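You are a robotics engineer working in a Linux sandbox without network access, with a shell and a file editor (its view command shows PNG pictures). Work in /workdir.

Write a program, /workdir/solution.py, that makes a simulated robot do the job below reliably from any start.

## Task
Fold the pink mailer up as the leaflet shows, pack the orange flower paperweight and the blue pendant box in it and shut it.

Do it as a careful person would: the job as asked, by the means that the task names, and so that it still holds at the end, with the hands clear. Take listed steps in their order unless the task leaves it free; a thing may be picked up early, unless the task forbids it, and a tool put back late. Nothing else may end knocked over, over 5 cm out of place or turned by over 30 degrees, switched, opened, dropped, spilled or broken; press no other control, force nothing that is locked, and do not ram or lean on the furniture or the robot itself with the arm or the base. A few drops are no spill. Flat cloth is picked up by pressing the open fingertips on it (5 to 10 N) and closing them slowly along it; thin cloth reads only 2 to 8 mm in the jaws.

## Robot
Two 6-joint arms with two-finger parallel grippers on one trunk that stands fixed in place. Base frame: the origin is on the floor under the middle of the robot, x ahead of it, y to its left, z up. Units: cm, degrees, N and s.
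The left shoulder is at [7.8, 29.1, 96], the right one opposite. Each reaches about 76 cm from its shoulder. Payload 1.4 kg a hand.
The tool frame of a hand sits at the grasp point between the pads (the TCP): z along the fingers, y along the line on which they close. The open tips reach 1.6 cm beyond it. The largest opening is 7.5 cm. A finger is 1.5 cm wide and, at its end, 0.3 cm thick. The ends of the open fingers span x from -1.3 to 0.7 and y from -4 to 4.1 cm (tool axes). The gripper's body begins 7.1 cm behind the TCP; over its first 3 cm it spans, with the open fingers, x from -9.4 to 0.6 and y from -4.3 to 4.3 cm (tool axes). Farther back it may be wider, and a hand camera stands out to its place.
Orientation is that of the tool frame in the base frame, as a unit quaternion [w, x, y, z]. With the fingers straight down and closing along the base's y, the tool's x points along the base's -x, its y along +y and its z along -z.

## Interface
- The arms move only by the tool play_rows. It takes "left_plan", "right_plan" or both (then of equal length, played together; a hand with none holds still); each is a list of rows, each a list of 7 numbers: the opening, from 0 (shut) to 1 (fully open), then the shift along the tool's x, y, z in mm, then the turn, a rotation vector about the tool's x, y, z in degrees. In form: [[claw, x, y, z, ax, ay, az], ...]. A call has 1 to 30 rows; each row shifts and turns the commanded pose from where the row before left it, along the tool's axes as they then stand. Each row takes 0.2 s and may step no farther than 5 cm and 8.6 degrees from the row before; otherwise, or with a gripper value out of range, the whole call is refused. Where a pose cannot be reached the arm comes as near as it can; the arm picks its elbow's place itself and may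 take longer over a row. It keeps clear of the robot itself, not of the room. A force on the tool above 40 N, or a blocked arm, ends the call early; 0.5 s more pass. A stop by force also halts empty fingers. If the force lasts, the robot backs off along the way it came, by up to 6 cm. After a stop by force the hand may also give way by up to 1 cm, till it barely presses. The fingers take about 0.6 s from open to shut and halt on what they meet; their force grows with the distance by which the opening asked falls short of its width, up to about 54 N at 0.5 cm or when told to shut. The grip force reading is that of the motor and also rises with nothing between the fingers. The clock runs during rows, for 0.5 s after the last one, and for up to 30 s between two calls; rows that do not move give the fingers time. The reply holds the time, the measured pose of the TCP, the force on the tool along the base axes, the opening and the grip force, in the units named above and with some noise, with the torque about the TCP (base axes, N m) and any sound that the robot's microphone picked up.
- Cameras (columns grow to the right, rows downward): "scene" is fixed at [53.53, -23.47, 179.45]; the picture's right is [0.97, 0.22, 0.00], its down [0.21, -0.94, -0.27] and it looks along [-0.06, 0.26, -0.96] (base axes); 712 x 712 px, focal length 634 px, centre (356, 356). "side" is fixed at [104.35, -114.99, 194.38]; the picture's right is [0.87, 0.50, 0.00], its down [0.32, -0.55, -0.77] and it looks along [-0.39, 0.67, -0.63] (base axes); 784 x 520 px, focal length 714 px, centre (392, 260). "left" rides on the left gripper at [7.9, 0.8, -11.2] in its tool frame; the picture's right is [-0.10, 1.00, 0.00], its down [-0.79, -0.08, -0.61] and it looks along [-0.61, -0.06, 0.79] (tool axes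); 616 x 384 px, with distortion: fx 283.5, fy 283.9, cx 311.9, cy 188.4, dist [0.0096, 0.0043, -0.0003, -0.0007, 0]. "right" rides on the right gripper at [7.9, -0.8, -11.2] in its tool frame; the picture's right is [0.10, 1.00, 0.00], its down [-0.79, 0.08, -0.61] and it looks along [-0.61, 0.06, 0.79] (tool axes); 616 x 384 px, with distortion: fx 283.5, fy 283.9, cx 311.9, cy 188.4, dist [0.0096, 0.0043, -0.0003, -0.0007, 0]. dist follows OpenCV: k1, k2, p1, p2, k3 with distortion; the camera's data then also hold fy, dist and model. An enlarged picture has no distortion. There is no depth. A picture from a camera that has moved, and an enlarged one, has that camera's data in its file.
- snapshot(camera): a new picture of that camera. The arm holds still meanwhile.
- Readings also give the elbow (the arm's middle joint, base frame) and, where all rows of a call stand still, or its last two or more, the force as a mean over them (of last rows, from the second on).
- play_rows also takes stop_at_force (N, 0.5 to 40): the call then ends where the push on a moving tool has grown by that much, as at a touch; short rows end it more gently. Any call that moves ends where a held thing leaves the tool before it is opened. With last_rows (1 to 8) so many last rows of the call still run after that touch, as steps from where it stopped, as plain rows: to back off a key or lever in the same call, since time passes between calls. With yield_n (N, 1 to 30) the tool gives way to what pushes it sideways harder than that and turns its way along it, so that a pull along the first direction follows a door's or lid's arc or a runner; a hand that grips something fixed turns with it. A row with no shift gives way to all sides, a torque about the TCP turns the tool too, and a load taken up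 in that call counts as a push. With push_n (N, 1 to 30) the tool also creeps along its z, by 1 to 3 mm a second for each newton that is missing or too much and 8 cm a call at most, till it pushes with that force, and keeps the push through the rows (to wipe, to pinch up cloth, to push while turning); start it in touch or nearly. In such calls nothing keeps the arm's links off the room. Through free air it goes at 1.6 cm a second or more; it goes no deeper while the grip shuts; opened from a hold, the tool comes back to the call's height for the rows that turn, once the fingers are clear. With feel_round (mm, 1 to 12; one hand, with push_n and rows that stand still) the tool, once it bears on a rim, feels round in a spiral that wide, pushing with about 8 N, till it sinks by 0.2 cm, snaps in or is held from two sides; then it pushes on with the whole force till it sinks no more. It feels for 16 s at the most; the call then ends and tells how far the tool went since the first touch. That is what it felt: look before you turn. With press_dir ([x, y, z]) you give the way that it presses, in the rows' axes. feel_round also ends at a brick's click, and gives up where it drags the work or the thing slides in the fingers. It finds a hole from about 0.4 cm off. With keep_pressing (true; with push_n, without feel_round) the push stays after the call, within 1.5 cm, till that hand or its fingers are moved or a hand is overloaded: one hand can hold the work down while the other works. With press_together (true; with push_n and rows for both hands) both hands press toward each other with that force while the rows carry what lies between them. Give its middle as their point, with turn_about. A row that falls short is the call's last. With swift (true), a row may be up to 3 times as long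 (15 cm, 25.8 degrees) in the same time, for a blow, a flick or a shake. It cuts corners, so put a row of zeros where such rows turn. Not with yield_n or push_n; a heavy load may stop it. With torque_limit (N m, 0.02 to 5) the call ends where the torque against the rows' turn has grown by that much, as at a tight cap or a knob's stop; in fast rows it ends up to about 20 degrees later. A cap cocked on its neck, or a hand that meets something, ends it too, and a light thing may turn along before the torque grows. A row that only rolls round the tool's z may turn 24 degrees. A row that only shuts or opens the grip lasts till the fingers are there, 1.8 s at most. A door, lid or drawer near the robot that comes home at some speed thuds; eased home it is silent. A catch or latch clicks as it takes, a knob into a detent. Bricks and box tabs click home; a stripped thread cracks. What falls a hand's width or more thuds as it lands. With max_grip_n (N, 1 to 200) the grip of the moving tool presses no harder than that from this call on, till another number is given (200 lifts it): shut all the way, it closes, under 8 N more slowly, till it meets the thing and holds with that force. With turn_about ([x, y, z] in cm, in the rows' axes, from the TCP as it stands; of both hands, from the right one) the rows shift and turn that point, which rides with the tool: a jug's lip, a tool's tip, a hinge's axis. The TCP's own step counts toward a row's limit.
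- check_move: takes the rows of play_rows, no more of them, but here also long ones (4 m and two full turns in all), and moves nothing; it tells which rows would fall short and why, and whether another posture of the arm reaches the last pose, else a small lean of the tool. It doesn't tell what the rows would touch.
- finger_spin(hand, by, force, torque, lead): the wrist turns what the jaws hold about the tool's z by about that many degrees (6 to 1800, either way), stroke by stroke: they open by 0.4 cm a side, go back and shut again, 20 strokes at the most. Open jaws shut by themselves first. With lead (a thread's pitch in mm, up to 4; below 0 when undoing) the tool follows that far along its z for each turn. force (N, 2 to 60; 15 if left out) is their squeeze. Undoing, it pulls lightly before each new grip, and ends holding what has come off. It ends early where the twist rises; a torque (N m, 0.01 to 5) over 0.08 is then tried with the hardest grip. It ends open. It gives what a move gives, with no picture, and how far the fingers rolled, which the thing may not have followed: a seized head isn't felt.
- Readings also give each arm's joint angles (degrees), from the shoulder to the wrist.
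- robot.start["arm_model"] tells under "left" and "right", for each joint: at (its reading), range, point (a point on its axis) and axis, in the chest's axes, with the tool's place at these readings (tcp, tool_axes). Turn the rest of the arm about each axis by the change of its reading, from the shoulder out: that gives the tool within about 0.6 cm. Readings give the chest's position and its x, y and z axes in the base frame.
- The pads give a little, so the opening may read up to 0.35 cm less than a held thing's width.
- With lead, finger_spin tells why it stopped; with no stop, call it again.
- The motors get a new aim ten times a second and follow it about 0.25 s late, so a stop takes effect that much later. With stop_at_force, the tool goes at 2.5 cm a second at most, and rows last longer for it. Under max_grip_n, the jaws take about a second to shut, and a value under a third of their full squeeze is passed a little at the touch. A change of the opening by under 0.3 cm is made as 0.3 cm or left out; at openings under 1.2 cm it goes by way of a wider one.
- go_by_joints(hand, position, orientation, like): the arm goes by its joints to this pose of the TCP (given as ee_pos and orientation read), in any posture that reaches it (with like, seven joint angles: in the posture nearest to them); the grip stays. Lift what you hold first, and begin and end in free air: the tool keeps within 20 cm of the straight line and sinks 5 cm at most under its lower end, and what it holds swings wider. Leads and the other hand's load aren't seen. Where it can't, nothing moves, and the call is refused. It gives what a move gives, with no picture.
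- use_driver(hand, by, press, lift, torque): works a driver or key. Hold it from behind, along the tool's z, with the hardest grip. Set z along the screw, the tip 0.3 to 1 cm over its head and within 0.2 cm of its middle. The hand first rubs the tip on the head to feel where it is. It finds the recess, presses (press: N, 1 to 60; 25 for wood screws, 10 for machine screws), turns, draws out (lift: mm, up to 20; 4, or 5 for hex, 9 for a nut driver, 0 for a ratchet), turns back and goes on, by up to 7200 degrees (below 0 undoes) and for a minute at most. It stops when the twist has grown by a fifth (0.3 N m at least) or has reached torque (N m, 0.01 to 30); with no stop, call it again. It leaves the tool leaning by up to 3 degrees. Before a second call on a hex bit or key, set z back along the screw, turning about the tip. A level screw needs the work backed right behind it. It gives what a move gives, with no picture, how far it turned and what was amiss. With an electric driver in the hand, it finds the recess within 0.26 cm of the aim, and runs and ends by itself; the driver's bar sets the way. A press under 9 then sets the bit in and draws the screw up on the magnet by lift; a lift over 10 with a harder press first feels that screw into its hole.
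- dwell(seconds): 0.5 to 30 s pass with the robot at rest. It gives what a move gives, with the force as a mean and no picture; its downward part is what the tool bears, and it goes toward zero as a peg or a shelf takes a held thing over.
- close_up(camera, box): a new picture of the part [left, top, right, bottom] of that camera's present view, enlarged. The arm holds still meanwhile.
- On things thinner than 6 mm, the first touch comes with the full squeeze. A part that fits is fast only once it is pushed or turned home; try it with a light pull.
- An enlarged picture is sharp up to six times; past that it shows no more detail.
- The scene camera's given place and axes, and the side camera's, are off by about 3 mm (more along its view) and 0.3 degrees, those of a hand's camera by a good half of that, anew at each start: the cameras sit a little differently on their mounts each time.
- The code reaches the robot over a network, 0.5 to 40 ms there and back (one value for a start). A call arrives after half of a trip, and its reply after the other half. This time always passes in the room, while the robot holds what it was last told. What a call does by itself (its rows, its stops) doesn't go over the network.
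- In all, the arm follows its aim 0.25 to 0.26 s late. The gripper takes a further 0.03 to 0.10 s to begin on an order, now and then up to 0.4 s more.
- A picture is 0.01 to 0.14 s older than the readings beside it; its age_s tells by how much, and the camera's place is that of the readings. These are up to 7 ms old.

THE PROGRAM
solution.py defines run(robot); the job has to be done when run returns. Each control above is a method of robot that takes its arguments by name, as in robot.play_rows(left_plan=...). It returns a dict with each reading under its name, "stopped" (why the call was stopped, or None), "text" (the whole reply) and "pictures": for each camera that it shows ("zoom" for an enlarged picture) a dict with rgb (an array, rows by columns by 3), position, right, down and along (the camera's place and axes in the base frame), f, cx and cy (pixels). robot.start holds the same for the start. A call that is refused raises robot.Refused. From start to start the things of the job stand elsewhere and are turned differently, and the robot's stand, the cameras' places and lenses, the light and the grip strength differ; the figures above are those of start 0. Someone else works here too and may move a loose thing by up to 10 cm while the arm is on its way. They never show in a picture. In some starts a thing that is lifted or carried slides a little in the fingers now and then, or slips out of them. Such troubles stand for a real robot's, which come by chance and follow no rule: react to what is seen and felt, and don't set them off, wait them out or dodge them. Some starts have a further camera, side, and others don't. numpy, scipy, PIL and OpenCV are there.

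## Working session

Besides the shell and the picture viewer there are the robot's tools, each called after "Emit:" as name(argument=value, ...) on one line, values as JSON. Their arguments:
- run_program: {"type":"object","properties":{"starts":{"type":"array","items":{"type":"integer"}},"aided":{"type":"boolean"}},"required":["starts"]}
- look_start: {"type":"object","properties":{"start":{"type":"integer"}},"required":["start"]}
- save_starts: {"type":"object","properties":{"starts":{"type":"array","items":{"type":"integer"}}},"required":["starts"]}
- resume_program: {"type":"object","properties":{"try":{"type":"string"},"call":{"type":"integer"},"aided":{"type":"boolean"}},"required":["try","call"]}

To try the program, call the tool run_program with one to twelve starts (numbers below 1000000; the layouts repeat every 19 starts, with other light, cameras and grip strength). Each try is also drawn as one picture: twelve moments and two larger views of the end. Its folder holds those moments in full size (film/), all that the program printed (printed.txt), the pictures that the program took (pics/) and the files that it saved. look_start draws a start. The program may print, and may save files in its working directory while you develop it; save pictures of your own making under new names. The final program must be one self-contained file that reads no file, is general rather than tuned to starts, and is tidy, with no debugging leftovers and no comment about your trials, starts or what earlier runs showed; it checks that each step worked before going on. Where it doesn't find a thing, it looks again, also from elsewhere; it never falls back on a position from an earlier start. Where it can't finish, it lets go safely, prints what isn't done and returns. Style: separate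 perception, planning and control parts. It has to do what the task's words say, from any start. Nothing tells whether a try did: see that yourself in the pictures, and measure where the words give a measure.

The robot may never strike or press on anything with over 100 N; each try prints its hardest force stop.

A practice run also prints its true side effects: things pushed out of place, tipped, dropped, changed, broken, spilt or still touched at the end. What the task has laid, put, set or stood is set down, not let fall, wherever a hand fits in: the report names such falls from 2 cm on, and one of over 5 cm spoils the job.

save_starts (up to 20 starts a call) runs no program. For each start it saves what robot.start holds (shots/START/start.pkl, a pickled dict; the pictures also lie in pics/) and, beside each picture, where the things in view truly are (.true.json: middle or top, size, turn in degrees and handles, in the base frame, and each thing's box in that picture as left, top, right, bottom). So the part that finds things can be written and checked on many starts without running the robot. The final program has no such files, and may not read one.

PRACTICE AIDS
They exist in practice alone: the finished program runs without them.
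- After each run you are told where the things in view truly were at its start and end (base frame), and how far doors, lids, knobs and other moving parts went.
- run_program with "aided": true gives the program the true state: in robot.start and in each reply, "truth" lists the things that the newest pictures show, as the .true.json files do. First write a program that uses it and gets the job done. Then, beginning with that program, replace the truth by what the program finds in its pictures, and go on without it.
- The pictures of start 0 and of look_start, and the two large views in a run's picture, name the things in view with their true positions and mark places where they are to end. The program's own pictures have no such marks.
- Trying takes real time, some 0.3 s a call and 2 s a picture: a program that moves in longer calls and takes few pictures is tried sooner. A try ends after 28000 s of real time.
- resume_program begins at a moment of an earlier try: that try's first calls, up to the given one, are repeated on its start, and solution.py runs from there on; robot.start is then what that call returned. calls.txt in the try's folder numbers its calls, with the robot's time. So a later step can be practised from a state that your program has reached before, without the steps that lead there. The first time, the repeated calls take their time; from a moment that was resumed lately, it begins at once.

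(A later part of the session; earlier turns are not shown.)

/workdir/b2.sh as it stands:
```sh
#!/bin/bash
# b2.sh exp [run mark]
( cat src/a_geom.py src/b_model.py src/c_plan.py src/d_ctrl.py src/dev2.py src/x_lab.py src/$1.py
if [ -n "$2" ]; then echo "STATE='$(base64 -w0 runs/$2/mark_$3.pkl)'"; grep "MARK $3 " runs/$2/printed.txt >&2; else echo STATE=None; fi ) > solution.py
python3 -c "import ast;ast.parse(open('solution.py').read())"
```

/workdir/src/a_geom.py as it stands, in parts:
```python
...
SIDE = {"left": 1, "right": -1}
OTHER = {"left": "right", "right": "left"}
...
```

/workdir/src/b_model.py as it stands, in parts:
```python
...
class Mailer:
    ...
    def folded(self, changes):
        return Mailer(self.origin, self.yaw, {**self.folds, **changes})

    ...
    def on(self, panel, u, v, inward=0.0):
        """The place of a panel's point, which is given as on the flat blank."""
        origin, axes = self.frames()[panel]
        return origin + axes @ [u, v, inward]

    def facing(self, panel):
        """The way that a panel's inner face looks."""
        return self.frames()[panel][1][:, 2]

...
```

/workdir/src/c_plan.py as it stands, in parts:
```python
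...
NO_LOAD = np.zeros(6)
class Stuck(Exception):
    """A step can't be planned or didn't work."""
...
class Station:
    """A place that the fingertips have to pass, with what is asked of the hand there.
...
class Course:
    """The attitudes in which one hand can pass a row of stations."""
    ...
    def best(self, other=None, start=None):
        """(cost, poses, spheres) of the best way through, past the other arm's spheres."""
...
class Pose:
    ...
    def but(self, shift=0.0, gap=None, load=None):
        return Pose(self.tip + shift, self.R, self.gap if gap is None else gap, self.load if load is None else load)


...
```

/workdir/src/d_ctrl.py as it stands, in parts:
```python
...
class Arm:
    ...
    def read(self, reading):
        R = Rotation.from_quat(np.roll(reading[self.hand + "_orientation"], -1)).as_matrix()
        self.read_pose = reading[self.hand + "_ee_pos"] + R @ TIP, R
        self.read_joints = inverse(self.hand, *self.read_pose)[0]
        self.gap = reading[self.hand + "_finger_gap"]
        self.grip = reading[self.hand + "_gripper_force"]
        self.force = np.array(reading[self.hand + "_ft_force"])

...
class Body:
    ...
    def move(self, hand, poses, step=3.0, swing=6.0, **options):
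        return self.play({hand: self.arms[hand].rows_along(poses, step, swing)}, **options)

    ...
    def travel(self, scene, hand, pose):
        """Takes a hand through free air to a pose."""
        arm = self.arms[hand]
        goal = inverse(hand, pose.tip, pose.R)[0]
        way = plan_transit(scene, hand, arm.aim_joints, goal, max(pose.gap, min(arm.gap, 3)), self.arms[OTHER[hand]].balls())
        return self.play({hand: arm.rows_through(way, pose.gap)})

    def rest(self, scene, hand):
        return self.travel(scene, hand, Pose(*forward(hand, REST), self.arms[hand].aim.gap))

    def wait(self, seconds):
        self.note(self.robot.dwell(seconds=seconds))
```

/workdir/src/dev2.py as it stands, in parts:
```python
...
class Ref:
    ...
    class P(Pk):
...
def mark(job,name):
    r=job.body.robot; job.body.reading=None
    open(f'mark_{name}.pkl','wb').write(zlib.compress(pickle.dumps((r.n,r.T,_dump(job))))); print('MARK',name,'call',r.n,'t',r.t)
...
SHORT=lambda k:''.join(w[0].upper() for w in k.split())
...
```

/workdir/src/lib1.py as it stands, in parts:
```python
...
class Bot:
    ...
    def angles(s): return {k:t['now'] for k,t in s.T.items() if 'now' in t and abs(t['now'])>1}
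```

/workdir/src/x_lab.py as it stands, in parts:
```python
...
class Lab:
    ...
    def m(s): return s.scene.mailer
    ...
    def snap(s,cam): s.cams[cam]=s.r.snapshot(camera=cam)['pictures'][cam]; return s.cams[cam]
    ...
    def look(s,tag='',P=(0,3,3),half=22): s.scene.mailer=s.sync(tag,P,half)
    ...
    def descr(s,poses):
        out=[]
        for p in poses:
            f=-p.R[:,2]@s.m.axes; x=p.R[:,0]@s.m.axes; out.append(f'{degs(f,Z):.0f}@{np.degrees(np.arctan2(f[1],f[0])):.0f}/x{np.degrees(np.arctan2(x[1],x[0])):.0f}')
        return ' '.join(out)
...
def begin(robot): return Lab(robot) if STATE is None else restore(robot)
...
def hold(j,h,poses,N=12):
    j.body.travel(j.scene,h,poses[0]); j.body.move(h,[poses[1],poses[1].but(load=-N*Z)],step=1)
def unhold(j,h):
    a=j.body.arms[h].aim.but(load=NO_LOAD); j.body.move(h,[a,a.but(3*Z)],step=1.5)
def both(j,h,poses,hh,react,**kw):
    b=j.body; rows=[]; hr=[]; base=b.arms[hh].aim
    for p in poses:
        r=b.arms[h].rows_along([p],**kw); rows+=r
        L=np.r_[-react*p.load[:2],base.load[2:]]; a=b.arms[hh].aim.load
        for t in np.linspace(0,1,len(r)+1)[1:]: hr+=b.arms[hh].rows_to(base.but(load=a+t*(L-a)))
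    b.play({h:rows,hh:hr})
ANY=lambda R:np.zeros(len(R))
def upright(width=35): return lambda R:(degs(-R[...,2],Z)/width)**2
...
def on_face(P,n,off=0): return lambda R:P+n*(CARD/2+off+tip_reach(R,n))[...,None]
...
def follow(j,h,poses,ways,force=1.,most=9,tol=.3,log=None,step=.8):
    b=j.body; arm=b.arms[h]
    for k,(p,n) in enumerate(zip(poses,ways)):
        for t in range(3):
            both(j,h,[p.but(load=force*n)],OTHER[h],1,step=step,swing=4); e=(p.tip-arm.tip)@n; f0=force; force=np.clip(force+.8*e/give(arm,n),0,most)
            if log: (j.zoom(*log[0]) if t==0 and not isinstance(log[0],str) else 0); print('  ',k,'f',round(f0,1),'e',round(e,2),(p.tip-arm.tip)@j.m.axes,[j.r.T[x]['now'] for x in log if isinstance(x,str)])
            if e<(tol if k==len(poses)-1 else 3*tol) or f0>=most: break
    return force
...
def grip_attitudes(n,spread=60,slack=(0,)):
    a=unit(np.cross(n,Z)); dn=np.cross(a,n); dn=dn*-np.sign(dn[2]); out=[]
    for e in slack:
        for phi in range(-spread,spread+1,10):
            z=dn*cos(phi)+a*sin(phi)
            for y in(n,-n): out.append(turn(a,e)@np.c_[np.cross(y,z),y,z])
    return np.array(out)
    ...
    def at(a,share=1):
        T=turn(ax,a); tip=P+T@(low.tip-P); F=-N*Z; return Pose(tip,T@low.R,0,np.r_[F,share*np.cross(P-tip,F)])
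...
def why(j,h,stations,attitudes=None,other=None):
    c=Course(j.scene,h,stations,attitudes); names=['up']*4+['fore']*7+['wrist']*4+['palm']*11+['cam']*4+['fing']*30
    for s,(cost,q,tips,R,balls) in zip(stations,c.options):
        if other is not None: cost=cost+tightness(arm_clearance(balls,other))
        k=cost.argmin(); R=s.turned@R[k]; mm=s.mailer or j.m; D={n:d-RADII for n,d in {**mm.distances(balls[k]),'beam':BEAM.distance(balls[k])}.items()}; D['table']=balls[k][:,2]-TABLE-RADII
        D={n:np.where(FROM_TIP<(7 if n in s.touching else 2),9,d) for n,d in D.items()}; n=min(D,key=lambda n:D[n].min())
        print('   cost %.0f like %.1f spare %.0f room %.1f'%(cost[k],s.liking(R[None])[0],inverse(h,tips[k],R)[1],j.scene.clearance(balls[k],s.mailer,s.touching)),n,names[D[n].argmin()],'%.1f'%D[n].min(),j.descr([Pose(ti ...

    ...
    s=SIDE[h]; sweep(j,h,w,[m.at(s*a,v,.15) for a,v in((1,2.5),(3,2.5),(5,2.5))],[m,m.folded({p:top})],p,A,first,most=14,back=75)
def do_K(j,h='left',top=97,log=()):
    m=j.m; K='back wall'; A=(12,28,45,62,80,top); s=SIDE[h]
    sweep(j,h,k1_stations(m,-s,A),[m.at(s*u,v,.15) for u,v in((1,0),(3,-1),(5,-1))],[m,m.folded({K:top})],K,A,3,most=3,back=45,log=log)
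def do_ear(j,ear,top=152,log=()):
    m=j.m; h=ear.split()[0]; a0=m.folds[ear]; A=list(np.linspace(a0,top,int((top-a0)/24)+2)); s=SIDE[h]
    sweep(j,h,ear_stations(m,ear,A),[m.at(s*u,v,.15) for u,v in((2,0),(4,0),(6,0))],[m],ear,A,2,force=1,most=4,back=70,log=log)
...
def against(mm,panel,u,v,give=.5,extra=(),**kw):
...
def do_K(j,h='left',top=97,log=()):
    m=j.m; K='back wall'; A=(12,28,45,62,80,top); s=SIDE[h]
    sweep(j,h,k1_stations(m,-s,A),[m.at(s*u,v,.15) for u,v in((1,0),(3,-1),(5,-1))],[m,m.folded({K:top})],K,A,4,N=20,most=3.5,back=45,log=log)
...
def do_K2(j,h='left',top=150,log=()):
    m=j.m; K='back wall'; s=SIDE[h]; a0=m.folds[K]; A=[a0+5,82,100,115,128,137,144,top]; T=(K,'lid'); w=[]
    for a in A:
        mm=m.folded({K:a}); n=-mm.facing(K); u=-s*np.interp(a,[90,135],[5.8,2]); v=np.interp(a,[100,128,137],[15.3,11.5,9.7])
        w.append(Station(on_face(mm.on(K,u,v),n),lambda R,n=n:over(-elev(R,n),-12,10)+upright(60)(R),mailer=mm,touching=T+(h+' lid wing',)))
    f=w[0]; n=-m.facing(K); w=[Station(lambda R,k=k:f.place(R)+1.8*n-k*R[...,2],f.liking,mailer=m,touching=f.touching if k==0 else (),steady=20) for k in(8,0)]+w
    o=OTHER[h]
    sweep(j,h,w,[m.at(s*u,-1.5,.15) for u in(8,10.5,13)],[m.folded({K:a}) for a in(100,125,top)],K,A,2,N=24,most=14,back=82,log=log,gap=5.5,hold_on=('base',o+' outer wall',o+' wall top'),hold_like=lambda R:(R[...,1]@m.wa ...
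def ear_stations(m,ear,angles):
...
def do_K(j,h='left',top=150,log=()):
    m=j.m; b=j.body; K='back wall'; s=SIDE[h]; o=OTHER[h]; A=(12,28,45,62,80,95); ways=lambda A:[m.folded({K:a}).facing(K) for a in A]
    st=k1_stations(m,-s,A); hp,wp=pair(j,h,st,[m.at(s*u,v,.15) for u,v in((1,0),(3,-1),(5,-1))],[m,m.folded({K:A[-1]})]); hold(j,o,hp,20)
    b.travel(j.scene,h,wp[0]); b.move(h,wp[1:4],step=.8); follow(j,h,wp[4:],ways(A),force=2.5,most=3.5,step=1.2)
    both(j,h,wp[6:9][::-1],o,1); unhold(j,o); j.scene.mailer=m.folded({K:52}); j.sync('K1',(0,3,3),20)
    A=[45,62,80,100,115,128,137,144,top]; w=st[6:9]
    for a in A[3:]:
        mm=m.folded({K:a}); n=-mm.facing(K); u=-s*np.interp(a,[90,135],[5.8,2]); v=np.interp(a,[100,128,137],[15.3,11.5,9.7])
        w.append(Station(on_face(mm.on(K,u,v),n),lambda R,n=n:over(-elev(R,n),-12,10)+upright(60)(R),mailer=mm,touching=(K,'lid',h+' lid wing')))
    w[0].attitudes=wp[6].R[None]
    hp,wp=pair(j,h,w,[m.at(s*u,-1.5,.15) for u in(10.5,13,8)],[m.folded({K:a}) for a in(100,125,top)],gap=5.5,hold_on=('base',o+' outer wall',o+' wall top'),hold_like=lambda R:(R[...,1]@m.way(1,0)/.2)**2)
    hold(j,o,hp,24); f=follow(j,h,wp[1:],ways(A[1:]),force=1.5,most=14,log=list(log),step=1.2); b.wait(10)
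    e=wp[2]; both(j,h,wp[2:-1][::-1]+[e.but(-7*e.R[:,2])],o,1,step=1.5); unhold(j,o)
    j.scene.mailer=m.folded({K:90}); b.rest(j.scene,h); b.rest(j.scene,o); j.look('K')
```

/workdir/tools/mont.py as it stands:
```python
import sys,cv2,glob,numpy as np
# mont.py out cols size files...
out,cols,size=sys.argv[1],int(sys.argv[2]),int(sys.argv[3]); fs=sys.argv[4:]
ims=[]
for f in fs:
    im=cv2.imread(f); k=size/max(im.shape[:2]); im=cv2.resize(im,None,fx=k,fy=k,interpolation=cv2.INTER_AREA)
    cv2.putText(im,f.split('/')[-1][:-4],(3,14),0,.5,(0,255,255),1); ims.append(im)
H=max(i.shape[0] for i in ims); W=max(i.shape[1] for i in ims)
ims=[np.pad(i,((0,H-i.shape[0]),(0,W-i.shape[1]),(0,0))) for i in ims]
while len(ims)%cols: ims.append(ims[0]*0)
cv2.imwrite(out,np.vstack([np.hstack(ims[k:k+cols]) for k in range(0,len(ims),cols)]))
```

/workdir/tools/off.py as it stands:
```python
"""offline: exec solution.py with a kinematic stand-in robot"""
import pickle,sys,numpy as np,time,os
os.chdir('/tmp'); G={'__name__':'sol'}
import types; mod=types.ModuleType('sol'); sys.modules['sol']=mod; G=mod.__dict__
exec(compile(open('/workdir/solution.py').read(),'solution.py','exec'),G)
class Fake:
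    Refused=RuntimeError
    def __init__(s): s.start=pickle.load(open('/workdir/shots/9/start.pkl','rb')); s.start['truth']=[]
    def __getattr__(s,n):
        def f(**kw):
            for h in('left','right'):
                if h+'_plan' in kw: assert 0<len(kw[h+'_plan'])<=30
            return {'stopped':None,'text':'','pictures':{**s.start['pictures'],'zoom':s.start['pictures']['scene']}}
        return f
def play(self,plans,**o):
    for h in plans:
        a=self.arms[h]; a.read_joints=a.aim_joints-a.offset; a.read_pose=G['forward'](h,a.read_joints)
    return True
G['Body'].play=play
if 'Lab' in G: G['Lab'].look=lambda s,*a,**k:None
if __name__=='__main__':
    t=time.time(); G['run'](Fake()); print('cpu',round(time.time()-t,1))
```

View /workdir/pics/m.png

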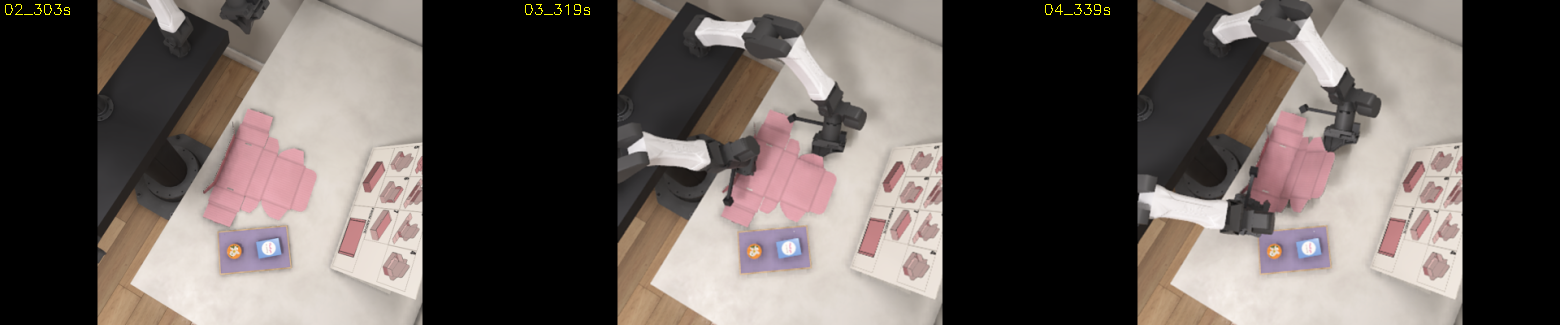

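```bash
cd /workdir && python3 - <<'EOF'
import re
s=open('src/x_lab.py').read()
i=s.rindex("def do_K(")
t=s[i:].replace("A=(12,28,45,62,80,95)","A=(12,28,45,62,80)").replace("j.scene.mailer=m.folded({K:52})","j.scene.mailer=m.folded({K:45})").replace("for a in(100,125,top)]","for a in(90,100,110,120,130,140,top)]").replace("wp[6:9][::-1]","wp[6:8][::-1]")
open('src/x_lab.py','w').write(s[:i]+t)
EOF
cat > src/e26.py <<'EOF'
def run(robot):
    j=begin(robot); b=j.body; j.snap('scene'); m=j.m
    do_K(j,log=[('scene',m.at(0,3,4),16),'back wall','lid','left back ear','right back ear']); mark(j,'K2')
    for e,w in(('left back ear','back wall'),('right back ear','back wall'),('left front ear','front wall'),('right front ear','front wall')):
        try: do_ear(j,e,log=[e,w]); mark(j,SHORT(e))
        except Stuck: pass
EOF
./b2.sh e26 042_start9 F && python3 tools/off.py | grep -v '^   [0-9] f' | cut -c1-250 | head -4
```

```text
pair left [7.2 1.8 5.4] hold [ 1.   -0.    0.46] 16@-30/x1 work 48@-167/x-86 48@-167/x-86 48@-167/x-86 48@-167/x-86 56@-169/x-85 56@-169/x-85 56@-169/x-85 56@-169/x-85 56@-169/x-85
K1 | moved [0. 0.] 0.0 tilt 0 FW=91 RFE=-28 RIW=17 LFE=-28 LIW=22 LLW=20
pair left [43.5 36.7  5.4] hold [13.   -1.5   0.71] 48@-0/x-0 work 56@-169/x-85 56@180/x-90 56@180/x-90 40@165/x-93 32@162/x-93 32@162/x-93 32@162/x-93 32@162/x-93 32@162/x-93
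TEXT 173 ['']MARK F call 162 t 0
```

Emit:
resume_program(try="042_start9", call=162, aided=true)

```text
start 9: the program ran to its end; ended at 513 s after 101 calls; force stops 0; side effects: none; picture: runs/046_start9/film.png
truly, at the start (base frame, cm): pink mailer middle [41.8, 21.4, 74.1], turned -86.0 degrees; orange flower paperweight middle [52.8, -17.4, 76.2], turned -56.0 degrees; pink mailer inside top [42.2, 21.4, 74.3], turned -86.0 degrees; blue pendant box middle [61.5, -11.5, 76.1], turned -51.0 degrees; pink mailer front wall middle [34.1, 20.8, 74.1], turned to 0.0 degrees (shut 90.0, open 0.0); pink mailer left front ear middle [33.4, 31.5, 74.1], turned to -0.0 degrees (shut 90.0, open 0.0); pink mailer right front ear middle [35.0, 10.1, 74.1], turned to -0.0 degrees (shut 90.0, open 0.0); pink mailer left outer wall middle [41.0, 32.8, 74.1], turned to -0.0 degrees (shut 90.0, open 0.0); pink mailer right outer wall middle [42.7, 9.9, 74.1], turned to -0.0 degrees (shut 90.0, open 0.0); pink mailer left wall top middle [40.8, 35.8, 74.1], turned to -0.0 degrees (shut 90.0, open 0.0); pink mailer back wall middle [49.6, 21.9, 74.1], turned to -0.0 degrees (shut 90.0, open 0.0); pink mailer left inner wall middle [40.6, 38.7, 74.1], turned to -0.0 degrees (shut 90.0, open 0.0); pink mailer right wall top middle [42.9, 6.9, 74.1], turned to -0.0 degrees (shut 90.0, open 0.0); pink mailer left back ear middle [48.7, 32.6, 74.1], turned to 0.0 degrees (shut 90.0, open 0.0); pink mailer right back ear middle [50.3, 11.2, 74.1], turned to 0.0 degrees (shut 90.0, open 0.0); pink mailer right inner wall middle [43.1, 4.0, 74.1], turned to -0.0 degrees (shut 90.0, open 0.0)
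truly, at the end (base frame, cm): pink mailer middle [39.1, 4.5, 74.1], turned -74.0 degrees; orange flower paperweight middle [52.8, -17.4, 76.2], turned -56.0 degrees; pink mailer inside top [39.5, 4.6, 74.3], turned -74.0 degrees; blue pendant box middle [61.5, -11.5, 76.1], turned -51.0 degrees; pink mailer left lid wing middle [48.2, 16.9, 81.8], turned to 27.4 degrees (shut 90.0, open 0.0); pink mailer left inner wall middle [34.2, 20.9, 75.2], turned to 22.4 degrees (shut 90.0, open 0.0); pink mailer left front ear middle [31.5, 13.4, 76.7], turned to 8.6 degrees (shut 90.0, open 0.0); pink mailer left back ear middle [42.0, 14.2, 77.5], turned to 88.3 degrees (shut 90.0, open 0.0); pink mailer left wall top middle [35.0, 18.3, 74.2], turned to 1.2 degrees (shut 90.0, open 0.0); pink mailer left outer wall middle [35.8, 15.5, 74.2], turned to 0.1 degrees (shut 90.0, open 0.0); pink mailer tuck flap middle [56.5, 9.6, 86.0], turned to 0.0 degrees (shut 90.0, open 0.0); pink mailer right front ear middle [37.4, -7.2, 76.7], turned to 3.2 degrees (shut 90.0, open 0.0); pink mailer right inner wall middle [44.0, -12.1, 75.0], turned to 17.4 degrees (shut 90.0, open 0.0); pink mailer lid middle [51.3, 8.1, 81.1], turned to 0.6 degrees (shut 90.0, open 0.0); pink mailer right wall top middle [43.2, -9.4, 74.2], turned to 1.3 degrees (shut 90.0, open 0.0); pink mailer front wall middle [34.2, 3.0, 76.8], turned to 91.1 degrees (shut 90.0, open 0.0)
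truly, parts that move: pink mailer front wall turns from 90 (shut) to 0 (open) degrees: 0 at the start, 0 to 101 on the way, 91.1 at the end; pink mailer left front ear turns from 90 (shut) to 0 (open) degrees: -0 at the start, -27.5 to 33.2 on the way, 8.6 at the end; pink mailer right front ear turns from 90 (shut) to 0 (open) degrees: -0 at the start, -27.5 to 25.6 on the way, 3.2 at the end; pink mailer left outer wall turns from 90 (shut) to 0 (open) degrees: -0 at the start, -3.8 to 0.8 on the way, 0.1 at the end; pink mailer right outer wall turns from 90 (shut) to 0 (open) degrees: -0 at the start, -3 to 2.8 on the way, 0 at the end; pink mailer left wall top turns from 90 (shut) to 0 (open) degrees: -0 at the start, -0.1 to 3.1 on the way, 1.2 at the end; pink mailer back wall turns from 90 (shut) to 0 (open) degrees: -0 at the start, -0 to 88.5 on the way, 42 at the end; pink mailer left inner wall turns from 90 (shut) to 0 (open) degrees: -0 at the start, -0 to 22.4 on the way, 22.4 at the end
er 13.3
   cost 10 like 7.5 spare 18 room 0.7 right lid wing fing 2.0 40@-0/x-66 other 11.5
   cost 1 like 1.2 spare 19 room 1.7 right lid wing palm 2.8 40@-0/x-90 other 12.3
   cost 0 like 0.2 spare 20 room 2.7 right back ear fing 3.9 24@22/x178 other 3.8
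   cost 0 like 0.1 spare 24 room 3.9 right back ear fing 4.1 16@-30/x-120 other 6.3
   cost 0 like 0.0 spare 21 room 3.5 back wall fing 4.0 8@-45/x-120 other 3.4
   cost 0 like 0.1 spare 22 room 3.2 back wall fing 3.5 16@-30/x-91 other 2.8
   cost 0 like 0.1 spare 23 room 2.1 back wall fing 2.5 16@-30/x-120 other 2.3
   holder
   cost 0 like 0.0 spare 25 room 4.3 front wall fing 4.0 0@0/x-180 
   cost 0 like 0.0 spare 25 room 2.6 table fing 2.4 0@0/x-150 
pair left [9.  2.2 6.8] hold [2.   0.   0.53] 40@-15/x-93 work 8@-90/x-180 8@-90/x-180 16@-120/x179 24@-135/x177 24@-135/x177 24@-135/x177 24@-158/x178 24@180/x-180 24@158/x-178 24@158/x-178 24@158/x-178
   0 f 1 e -0.37 [ 1.1   0.15 -0.06] [-23.2, 90.7]
   1 f 0.3 e 0.37 [1.05 0.46 0.15] [-12.3, 90.7]
   2 f 0.8 e 0.31 [0.98 0.02 0.12] [11.5, 90.7]
   3 f 1.2 e 0.25 [0.33 0.05 0.04] [29.4, 95.1]
   4 f 1.4 e 1.72 [1.13 1.56 0.51] [29.4, 95.3]
   4 f 2.9 e 1.69 [1.1  1.55 0.48] [29.5, 95.3]
   4 f 4.0 e 1.58 [0.97 1.57 0.46] [29.6, 95.3]
   5 f 4.0 e 2.41 [2.19 2.5  0.37] [29.8, 100.8]
   6 f 4.0 e 2.69 [ 3.88  3.45 -0.22] [29.8, 98.8]
   7 f 4.0 e 1.38 [ 4.72  3.55 -0.47] [30.1, 95.2]
   8 f 4.0 e 0.38 [ 5.9   2.69 -0.75] [31.7, 94.9]
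  f 4.0 31.7
LFE | moved [0.47 0.31] 1.0 tilt 0 FW=91 BW=42 RFE=-28 RBE=-1 RIW=17 RLW=-1 LFE=9 LBE=88 LWT=1 LIW=22 LLW=27
MARK LFE call 242 t 0
pair right [10.   2.5  6. ] hold [-4.   -0.    0.52] 24@-135/x-87 work 24@-45/x3 24@-45/x3 24@-45/x3 24@-45/x3 24@-45/x3 24@-45/x3 24@-23/x2 24@-0/x-0 24@22/x-2 32@36/x-5 32@36/x-5
   0 f 1 e -0.24 [-0.16 -0.19  0.06] [-27.5, 91.0]
   1 f 0.7 e -0.22 [ 0.12 -0.23 -0.06] [-10.3, 91.0]
   2 f 0.5 e 0.07 [0.07 0.09 0.08] [5.5, 91.0]
   3 f 0.5 e 0.3 [-0.03  0.37  0.38] [22.4, 93.0]
   4 f 0.8 e 1.32 [-0.71  1.51  0.75] [25.6, 98.1]
   4 f 2.3 e 1.14 [-0.49  1.53  0.66] [25.6, 98.2]
   4 f 3.5 e 0.87 [-0.33  1.25  0.51] [25.6, 100.4]
   5 f 4.0 e 1.06 [-1.    0.72  0.35] [25.5, 101.0]
   6 f 4.0 e 1.93 [-2.55  1.72 -0.2 ] [25.4, 101.0]
   7 f 4.0 e 1.37 [-3.63  2.23 -0.82] [25.3, 99.5]
   8 f 4.0 e -0.14 [-3.88  2.21 -1.19] [15.6, 93.9]
  f 3.8 15.6
RFE | moved [-0.67  1.08] 3.0 tilt 0 FW=91 BW=42 RFE=3 RBE=-1 RWT=1 RIW=17 RLW=-1 LFE=9 LBE=88 LWT=1 LIW=22 LLW=27
MARK RFE call 263 t 0
```

```bash
cd /workdir; cut -c1-200 runs/046_start9/printed.txt | head -24; cd runs/046_start9/pics; ls | grep png | tr '\n' ' '; python3 ../../../tools/mont.py /workdir/pics/m.png 4 400 $(ls *zoom.png | sed -n '3,10p')
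```

```text
pair left [7.2 1.8 5.4] hold [ 1.   -0.    0.46] 16@-30/x1 work 48@-167/x-86 48@-167/x-86 48@-167/x-86 48@-167/x-86 56@-169/x-85 56@-169/x-85 56@-169/x-85 56@-169/x-85 56@-169/x-85
K1 | moved [ 2.45 -2.67] 2.0 tilt 0 FW=91 BW=39 L=1 RFE=-28 RIW=17 LFE=-28 LIW=22 LLW=28
pair left [43.5 36.7  5.4] hold [13.   -1.5   0.71] 48@-0/x-0 work 56@-169/x-85 56@180/x-90 56@180/x-90 40@165/x-93 32@162/x-93 32@162/x-93 32@162/x-93 32@162/x-93 32@162/x-93
   0 f 1.5 e 0.17 [-0.08 -0.39 -0.37] [47.8, 1.3, 0.3, 0.6]
   1 f 1.8 e -0.4 [0.08 0.46 0.33] [61.4, 2.1, 0.3, 0.6]
   2 f 1.2 e 0.41 [ 0.38 -0.44  0.11] [75.9, 3.3, 0.3, -0.5]
   3 f 1.7 e 0.09 [ 1.18 -0.42  0.68] [84.7, 2.2, 0.3, -0.7]
   4 f 1.8 e 0.47 [ 2.47 -0.77  0.22] [85.6, 0.3, 0.3, -0.7]
   5 f 2.5 e 1.46 [ 2.98 -0.53 -1.5 ] [83.0, 0.3, 0.3, -0.7]
   5 f 4.6 e 1.38 [ 2.99 -0.47 -1.44] [83.1, 0.3, 0.3, -0.7]
   5 f 6.6 e 1.21 [ 3.02 -0.3  -1.38] [84.5, -2.7, 0.3, -0.7]
   6 f 8.3 e 1.62 [ 3.02 -0.38 -1.73] [87.0, -6.4, 0.3, -0.9]
   6 f 10.9 e 1.43 [ 3.11 -0.17 -1.64] [87.5, -8.0, 0.3, -6.5]
   6 f 13.1 e 1.28 [ 3.1   0.04 -1.6 ] [88.1, -9.3, 0.3, -11.1]
   7 f 14.0 e 1.84 [ 3.09 -0.35 -1.92] [88.4, -9.8, 0.3, -11.7]
K | moved [ 2.79 -3.12] 4.0 tilt 0 FW=91 BW=47 L=1 RFE=-28 RBE=-1 RIW=17 RLW=-1 LFE=-28 LIW=22 LLW=27
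MARK K2 call 203 t 0
pair left [28.9  1.1 27.8] hold [2.   0.   0.47] 24@-23/x-92 work 48@154/x-119 48@154/x-119 56@158/x-117 56@169/x-112 48@180/x-111 40@-165/x-112 32@-144/x-116 32@-144/x-116 32@-144/x-116 32@-144/x-116
   0 f 1 e -0.23 [ 0.26  0.21 -0.12] [1.8, 47.2]
   1 f 0.6 e 0.03 [0.46 0.51 0.33] [19.5, 47.2]
   2 f 0.7 e -0.11 [0.16 0.54 0.12] [40.8, 46.3]
   3 f 0.5 e -0.02 [0.15 0.6  0.11] [60.2, 47.8]
   4 f 0.5 e -0.16 [-0.15  0.26  0.05] [83.7, 46.2]
   5 f 0.3 e 0.26 [ 0.32 -0.08  0.07] [96.8, 44.1]
207_zoom.png 208_scene.png 221_zoom.png 226_zoom.png 228_zoom.png 230_zoom.png 232_zoom.png 234_zoom.png 236_zoom.png 240_zoom.png 244_zoom.png 251_zoom.png 271_zoom.png 294_zoom.png 317_zoom.png 
```

View /workdir/pics/m.png

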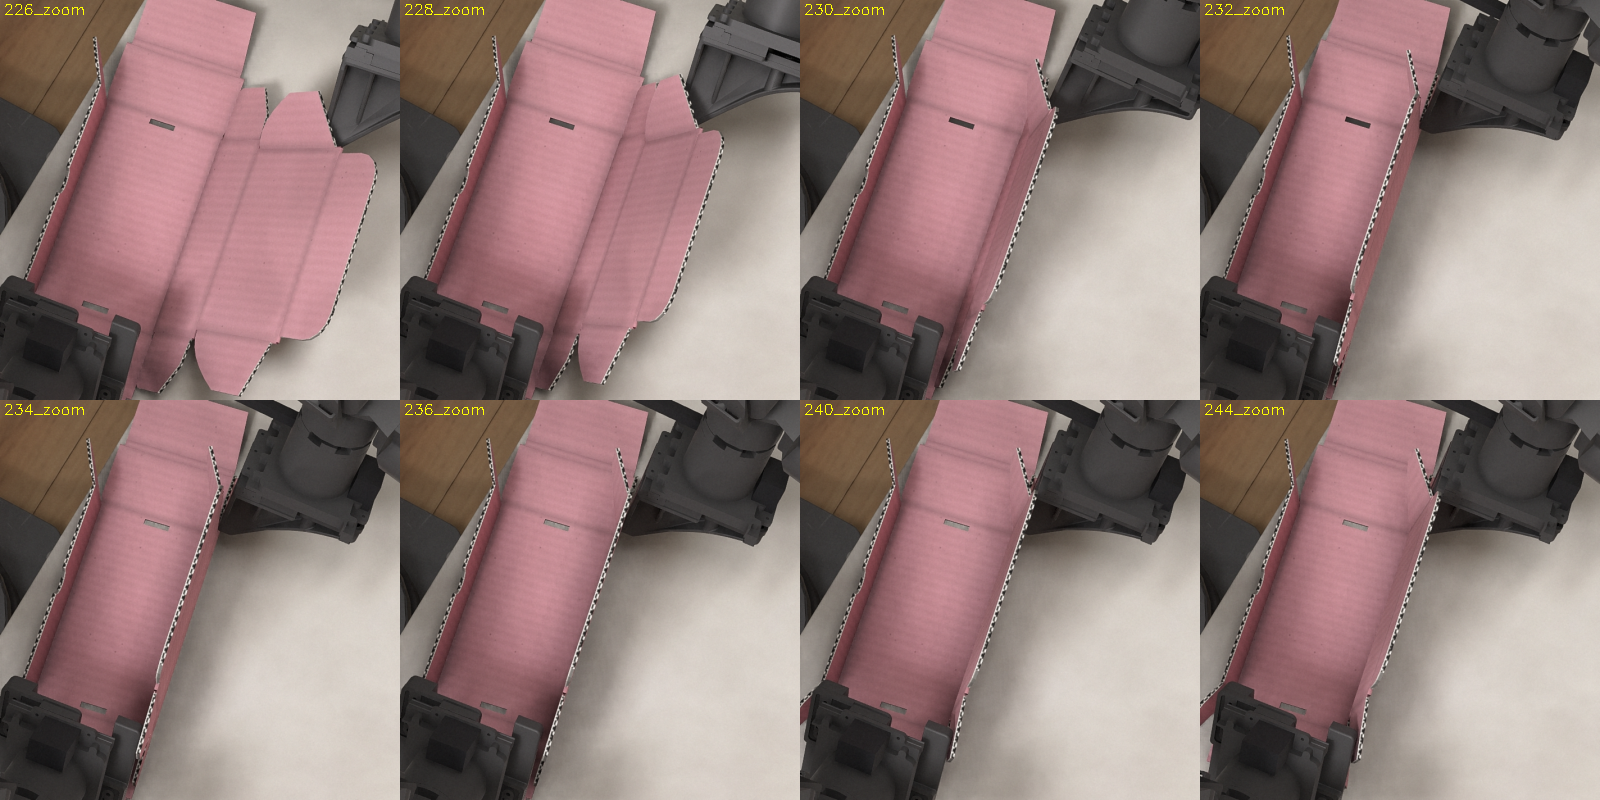

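```bash
cd /workdir
cat >> src/x_lab.py <<'EOF'
def press_options(j,points,states,gap=0,on=('base',)):
    lk=lambda R:upright(38)(R)+(np.abs(R[...,2,1])*gap*3)**2
    return [([Station(on_face(P+2.5*Z,Z),lk,gap,touching=on)]+[Station(on_face(P,Z),lambda R:lk(R)*.3,gap,mailer=mm,touching=on,steady=30) for mm in states],None) for P in points]
def clamp_options(j,panel,uvs,states,m=None,out=4.5,open_gap=3,on=()):
    m=m or j.m; T=(panel,)+on; A=grip_attitudes(m.facing(panel))
    return [([Station(lambda R,P=m.on(panel,*uv):P-out*R[...,2],upright(45),open_gap,touching=T),Station(m.on(panel,*uv),ANY,open_gap,touching=T,steady=30)]+[Station(m.on(panel,*uv),ANY,.3,mm,T,steady=30) for mm in states],A) for uv in uvs]
def pair2(j,h,stations,options,attitudes=None,limit=60):
    b=j.body; hh=OTHER[h]; work=Course(j.scene,h,stations,attitudes); _,_,free=work.best(); best=None
    for k,(st,A) in enumerate(options):
        holder=Course(j.scene,hh,st,A); c,hp,hb=holder.best(free[::max(1,len(free)//4)],b.arms[hh].aim_joints)
        c2,wp,wb=work.best(hb[-1],b.arms[h].aim_joints); c,hp,hb=holder.best(wb,b.arms[hh].aim_joints)
        if best is None or c+c2+k<best[0]: best=(c+c2+k,c,c2,hp,wp,hb,st,A)
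    if best[0]>=limit: print(np.round(best[:3],1)); why(j,h,stations,attitudes,best[5][-1]); print('   holder'); why(j,hh,best[6],best[7]); raise Stuck('pair')
    print('pair',h,np.round(best[:3],1),'hold',(best[3][1].tip-j.m.origin)@j.m.axes,j.descr(best[3][-1:]),'work',j.descr(best[4])); return best[3],best[4]
def clamp(j,h,P,N=3,G=25):
    b=j.body; b.travel(j.scene,h,P[0]); b.move(h,[P[1]],step=1.5); b.move(h,[P[1].but(gap=0)]*3+[P[1].but(gap=0,load=-N*Z)],max_grip_n=G)
def unclamp(j,h,P):
    b=j.body; a=b.arms[h].aim.but(load=NO_LOAD); g=P[0].gap; b.move(h,[a]+[a.but(gap=g)]*3+[a.but(-4.5*a.R[:,2],gap=g)],step=1.5,max_grip_n=200)
def ear_stations(m,ear,angles):
    s=1 if 'right' in ear else -1; sv=1 if 'back' in ear else -1
    out=[against(m.folded({ear:a}),ear,s*12.0,sv*(5.15+np.interp(a,[60,150],[2.4,1.6])),.9) for a in angles]
    f=out[0]; n=-m.folded({ear:angles[0]}).facing(ear)
    return [Station(lambda R,k=k:f.place(R)+.5*n-k*R[...,2],f.liking,mailer=m,touching=(ear,) if k==0 else (),steady=20) for k in(5,0)]+out
def do_ear(j,ear,top=152,log=()):
    m=j.m; b=j.body; h=ear.split()[0]; hh=OTHER[h]; a0=m.folds[ear]; A=list(np.linspace(a0+10,top,int((top-a0)/26)+1)); s=SIDE[h]; front='front' in ear; F='front wall'
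    if front: m=m.folded({F:86}); opt=clamp_options(j,F,[(s*u,-8.2) for u in(3,5.5)],[m],m)
    else: opt=press_options(j,[m.at(s*u,v,.15) for u,v in((2,0),(4,0),(6,0))],[m])
    hp,wp=pair2(j,h,ear_stations(m,ear,[a0]+A)[:2]+ear_stations(m,ear,A)[2:],opt)
    clamp(j,hh,hp) if front else hold(j,hh,hp,18)
    b.travel(j.scene,h,wp[0]); b.move(h,wp[1:2],step=.8)
    f=follow(j,h,wp[2:],[m.folded({ear:a}).facing(ear) for a in A],force=.7,most=3,log=list(log),step=1.2); b.wait(10)
    k=min(range(len(A)),key=lambda i:abs(A[i]-70)); P=wp[2+k:][::-1][1:]; e=P[-1]
    both(j,h,P+[e.but(-.5*m.folded({ear:A[k]}).facing(ear)-5*e.R[:,2])],hh,1,step=1.5); unclamp(j,hh,hp) if front else unhold(j,hh)
    j.scene.mailer=j.m.folded({ear:90}); b.rest(j.scene,h); b.rest(j.scene,hh); j.look(SHORT(ear))
EOF
cat > src/e27.py <<'EOF'
def run(robot):
    j=begin(robot); b=j.body; j.snap('scene'); m=j.m
    for e,w in(('right back ear','back wall'),('left back ear','back wall'),('left front ear','front wall'),('right front ear','front wall')):
        do_ear(j,e,log=[e,w]); mark(j,SHORT(e))
EOF
./b2.sh e27 044_start9 K && python3 tools/off.py | grep -v '^   [0-9] f' | cut -c1-250
```

```text
pair right [21.6  0.7 20.9] hold [-2.   -0.    0.46] 16@-120/x-89 work 40@-0/x-90 40@-0/x-90 40@-0/x-90 40@-15/x-93 32@-36/x-94 32@-36/x-94 32@-36/x-94 40@-45/x-98
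TEXT 188 ['']
MARK RBE call 188 t 0
pair left [11.9  1.  10.9] hold [2.   0.   0.46] 16@-30/x-61 work 32@162/x-32 32@162/x-32 32@162/x-32 32@180/x-34 32@-162/x-35 32@-144/x-33 32@-144/x-33 40@-135/x-33
TEXT 189 ['']
MARK LBE call 189 t 0
pair left [9.8 7.5 2.4] hold [ 3.   -5.36  3.19] 40@-5/x3 work 8@-90/x-60 8@-90/x-60 8@-90/x-60 8@-90/x-60 8@-135/x-60 8@-135/x-60 8@-135/x-60 8@-135/x-60 8@-135/x-60
TEXT 190 ['']
MARK LFE call 190 t 0
pair right [8.4 4.9 2.5] hold [-5.5  -5.36  3.19] 30@-173/x178 work 8@-90/x-120 8@-90/x-120 8@-90/x-120 8@-90/x-120 8@-45/x-120 8@-45/x-120 8@-45/x-120 8@-45/x-120 8@-45/x-120
TEXT 191 ['']
MARK RFE call 191 t 0
cpu 8.8MARK K call 186 t 0
```

Emit:
resume_program(try="044_start9", call=186, aided=true)

```text
start 9: the program ran to its end; ended at 510 s after 70 calls; force stops 0; side effects: none; picture: runs/047_start9/film.png
truly, at the start (base frame, cm): pink mailer middle [41.8, 21.4, 74.1], turned -86.0 degrees; orange flower paperweight middle [52.8, -17.4, 76.2], turned -56.0 degrees; pink mailer inside top [42.2, 21.4, 74.3], turned -86.0 degrees; blue pendant box middle [61.5, -11.5, 76.1], turned -51.0 degrees; pink mailer front wall middle [34.1, 20.8, 74.1], turned to 0.0 degrees (shut 90.0, open 0.0); pink mailer left front ear middle [33.4, 31.5, 74.1], turned to -0.0 degrees (shut 90.0, open 0.0); pink mailer right front ear middle [35.0, 10.1, 74.1], turned to -0.0 degrees (shut 90.0, open 0.0); pink mailer left outer wall middle [41.0, 32.8, 74.1], turned to -0.0 degrees (shut 90.0, open 0.0); pink mailer right outer wall middle [42.7, 9.9, 74.1], turned to -0.0 degrees (shut 90.0, open 0.0); pink mailer left wall top middle [40.8, 35.8, 74.1], turned to -0.0 degrees (shut 90.0, open 0.0); pink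 mailer back wall middle [49.6, 21.9, 74.1], turned to -0.0 degrees (shut 90.0, open 0.0); pink mailer left inner wall middle [40.6, 38.7, 74.1], turned to -0.0 degrees (shut 90.0, open 0.0); pink mailer right wall top middle [42.9, 6.9, 74.1], turned to -0.0 degrees (shut 90.0, open 0.0); pink mailer left back ear middle [48.7, 32.6, 74.1], turned to 0.0 degrees (shut 90.0, open 0.0); pink mailer right back ear middle [50.3, 11.2, 74.1], turned to 0.0 degrees (shut 90.0, open 0.0); pink mailer right inner wall middle [43.1, 4.0, 74.1], turned to -0.0 degrees (shut 90.0, open 0.0)
truly, at the end (base frame, cm): pink mailer middle [41.0, 7.0, 74.1], turned -85.0 degrees; orange flower paperweight middle [52.8, -17.4, 76.2], turned -56.0 degrees; pink mailer inside top [41.4, 7.0, 74.3], turned -85.0 degrees; blue pendant box middle [61.5, -11.5, 76.1], turned -51.0 degrees; pink mailer left lid wing middle [51.7, 17.3, 82.4], turned to 27.5 degrees (shut 90.0, open 0.0); pink mailer left inner wall middle [39.6, 24.1, 75.1], turned to 22.4 degrees (shut 90.0, open 0.0); pink mailer left front ear middle [37.2, 15.4, 76.8], turned to 85.6 degrees (shut 90.0, open 0.0); pink mailer left back ear middle [45.5, 15.8, 77.5], turned to 91.8 degrees (shut 90.0, open 0.0); pink mailer left wall top middle [39.8, 21.4, 74.2], turned to -0.1 degrees (shut 90.0, open 0.0); pink mailer left outer wall middle [40.1, 18.5, 74.2], turned to 0.0 degrees (shut 90.0, open 0.0); pink mailer tuck flap middle [58.0, 8.4, 87.1], turned to -0.8 degrees (shut 90.0, open 0.0); pink mailer front wall middle [35.7, 6.6, 76.8], turned to 86.4 degrees (shut 90.0, open 0.0); pink mailer lid middle [53.1, 8.0, 81.7], turned to 0.3 degrees (shut 90.0, open 0.0); pink mailer right inner wall middle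 [42.5, -10.2, 74.9], turned to 17.1 degrees (shut 90.0, open 0.0)
truly, parts that move: pink mailer front wall turns from 90 (shut) to 0 (open) degrees: 0 at the start, 0 to 90.9 on the way, 86.4 at the end; pink mailer left front ear turns from 90 (shut) to 0 (open) degrees: -0 at the start, -27.5 to 150 on the way, 85.6 at the end; pink mailer right front ear turns from 90 (shut) to 0 (open) degrees: -0 at the start, -27.5 to 153.6 on the way, 91.4 at the end; pink mailer left outer wall turns from 90 (shut) to 0 (open) degrees: -0 at the start, -0 to 0.1 on the way, 0 at the end; pink mailer right outer wall turns from 90 (shut) to 0 (open) degrees: -0 at the start, -0 to 0.5 on the way, 0.1 at the end; pink mailer left wall top turns from 90 (shut) to 0 (open) degrees: -0 at the start, -0.1 to -0 on the way, -0.1 at the end; pink mailer back wall turns from 90 (shut) to 0 (open) degrees: -0 at the start, -0 to 101.9 on the way, 47.3 at the end; pink mailer left inner wall turns from 90 (shut) to 0 (open) degrees: -0 at the start, -0 to 22.4 on the way, 22.4 at the end
6  0.7 20.9] hold [-2.   -0.    0.46] 16@-120/x-89 work 40@-0/x-90 40@-0/x-90 40@-0/x-90 40@-15/x-93 32@-36/x-94 32@-36/x-94 32@-36/x-94 40@-45/x-98
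   0 f 0.7 e 1.27 [-0.86 -1.45 -0.12] [-4.2, 37.9]
   0 f 2.5 e 0.16 [-0.22 -0.45 -0.43] [-2.7, 39.0]
   1 f 2.8 e -2.14 [ 1.22  1.97 -0.23] [-1.4, 42.6]
   2 f 0.0 e -0.47 [0.42 0.53 0.4 ] [-1.4, 42.6]
   3 f 0.0 e 0.15 [-0.15  0.47  0.71] [-1.4, 42.6]
   4 f 0.2 e -0.11 [0.15 0.04 0.02] [-1.4, 42.6]
   5 f 0.0 e 0.27 [-0.36  0.72  0.84] [-1.4, 42.6]
RBE | moved [0.01 0.1 ] 0.0 tilt 0 FW=90 BW=43 RFE=-28 RBE=-1 RIW=17 LFE=-28 LIW=22 LLW=28
MARK RBE call 204 t 0
pair left [16.8  0.8 16. ] hold [2.   0.   0.43] 16@-0/x-119 work 56@180/x-108 56@180/x-108 56@180/x-108 48@180/x-111 32@-162/x-115 24@-158/x-117 24@-158/x-117 24@-158/x-117
   0 f 0.7 e 0.13 [-0.11  0.46  0.64] [5.8, 44.4]
   1 f 0.9 e -0.43 [-0.38  0.67  0.28] [37.9, 46.6]
   2 f 0.3 e -0.07 [-0.02  0.59  0.36] [60.2, 50.8]
   3 f 0.2 e -0.06 [-0.03  0.01  0.35] [91.4, 48.1]
   4 f 0.1 e 0.42 [ 0.6  -0.14  0.06] [111.6, 47.0]
   5 f 1.0 e 0.09 [ 0.59 -0.24  0.07] [152.0, 47.0]
LBE | moved [0. 0.] 0.0 tilt 0 FW=90 BW=47 RFE=-28 RBE=-1 RIW=17 LFE=-28 LBE=92 LIW=22 LLW=28
MARK LBE call 220 t 0
pair left [9.8 7.5 2.4] hold [ 3.   -5.36  3.19] 40@-5/x3 work 8@-90/x-60 8@-90/x-60 8@-90/x-60 8@-90/x-60 8@-135/x-60 8@-135/x-60 8@-135/x-60 8@-135/x-60 8@-135/x-60
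   0 f 0.7 e 0.07 [0.19 0.13 0.07] [-6.0, 85.3]
   1 f 0.8 e -0.43 [-0.36 -0.36 -0.1 ] [23.1, 85.3]
   2 f 0.4 e 0.15 [0.22 0.01 0.14] [37.8, 85.3]
   3 f 0.6 e 0.29 [0.17 0.32 0.13] [58.6, 85.4]
   4 f 0.9 e -0.08 [-0.05  0.34 -0.02] [94.3, 85.4]
   5 f 0.8 e 0.0 [0.23 0.34 0.02] [120.9, 85.4]
   6 f 0.8 e 0.02 [0.4  0.18 0.09] [149.0, 85.5]
LFE | moved [-0.2  -0.09] 0.0 tilt 0 FW=86 BW=47 RFE=-28 RBE=-1 RIW=17 LFE=89 LBE=92 LIW=22 LLW=28
MARK LFE call 238 t 0
pair right [8.6 5.2 2.5] hold [-5.5  -5.36  3.19] 30@-173/x178 work 8@-90/x-120 8@-90/x-120 8@-90/x-120 8@-90/x-120 8@-45/x-120 8@-45/x-120 8@-45/x-120 8@-45/x-120 8@-45/x-120
   0 f 0.7 e -0.2 [-0.09 -0.19  0.18] [-10.5, 86.4]
   1 f 0.5 e -0.26 [ 0.21 -0.22 -0.01] [10.8, 86.4]
   2 f 0.3 e 0.16 [0.01 0.22 0.01] [29.0, 86.4]
   3 f 0.4 e 0.05 [0.06 0.27 0.04] [54.4, 86.5]
   4 f 0.4 e 0.12 [-0.15  0.32 -0.06] [89.1, 86.5]
   5 f 0.6 e -0.0 [-0.16  0.24  0.03] [126.4, 86.5]
   6 f 0.6 e 0.27 [-0.36 -0.12  0.03] [152.8, 86.5]
RFE | moved [-0.09  0.11] 2.0 tilt 0 FW=86 BW=47 RFE=91 RBE=-1 RIW=17 LFE=86 LBE=92 LIW=22 LLW=28
MARK RFE call 256 t 0
```

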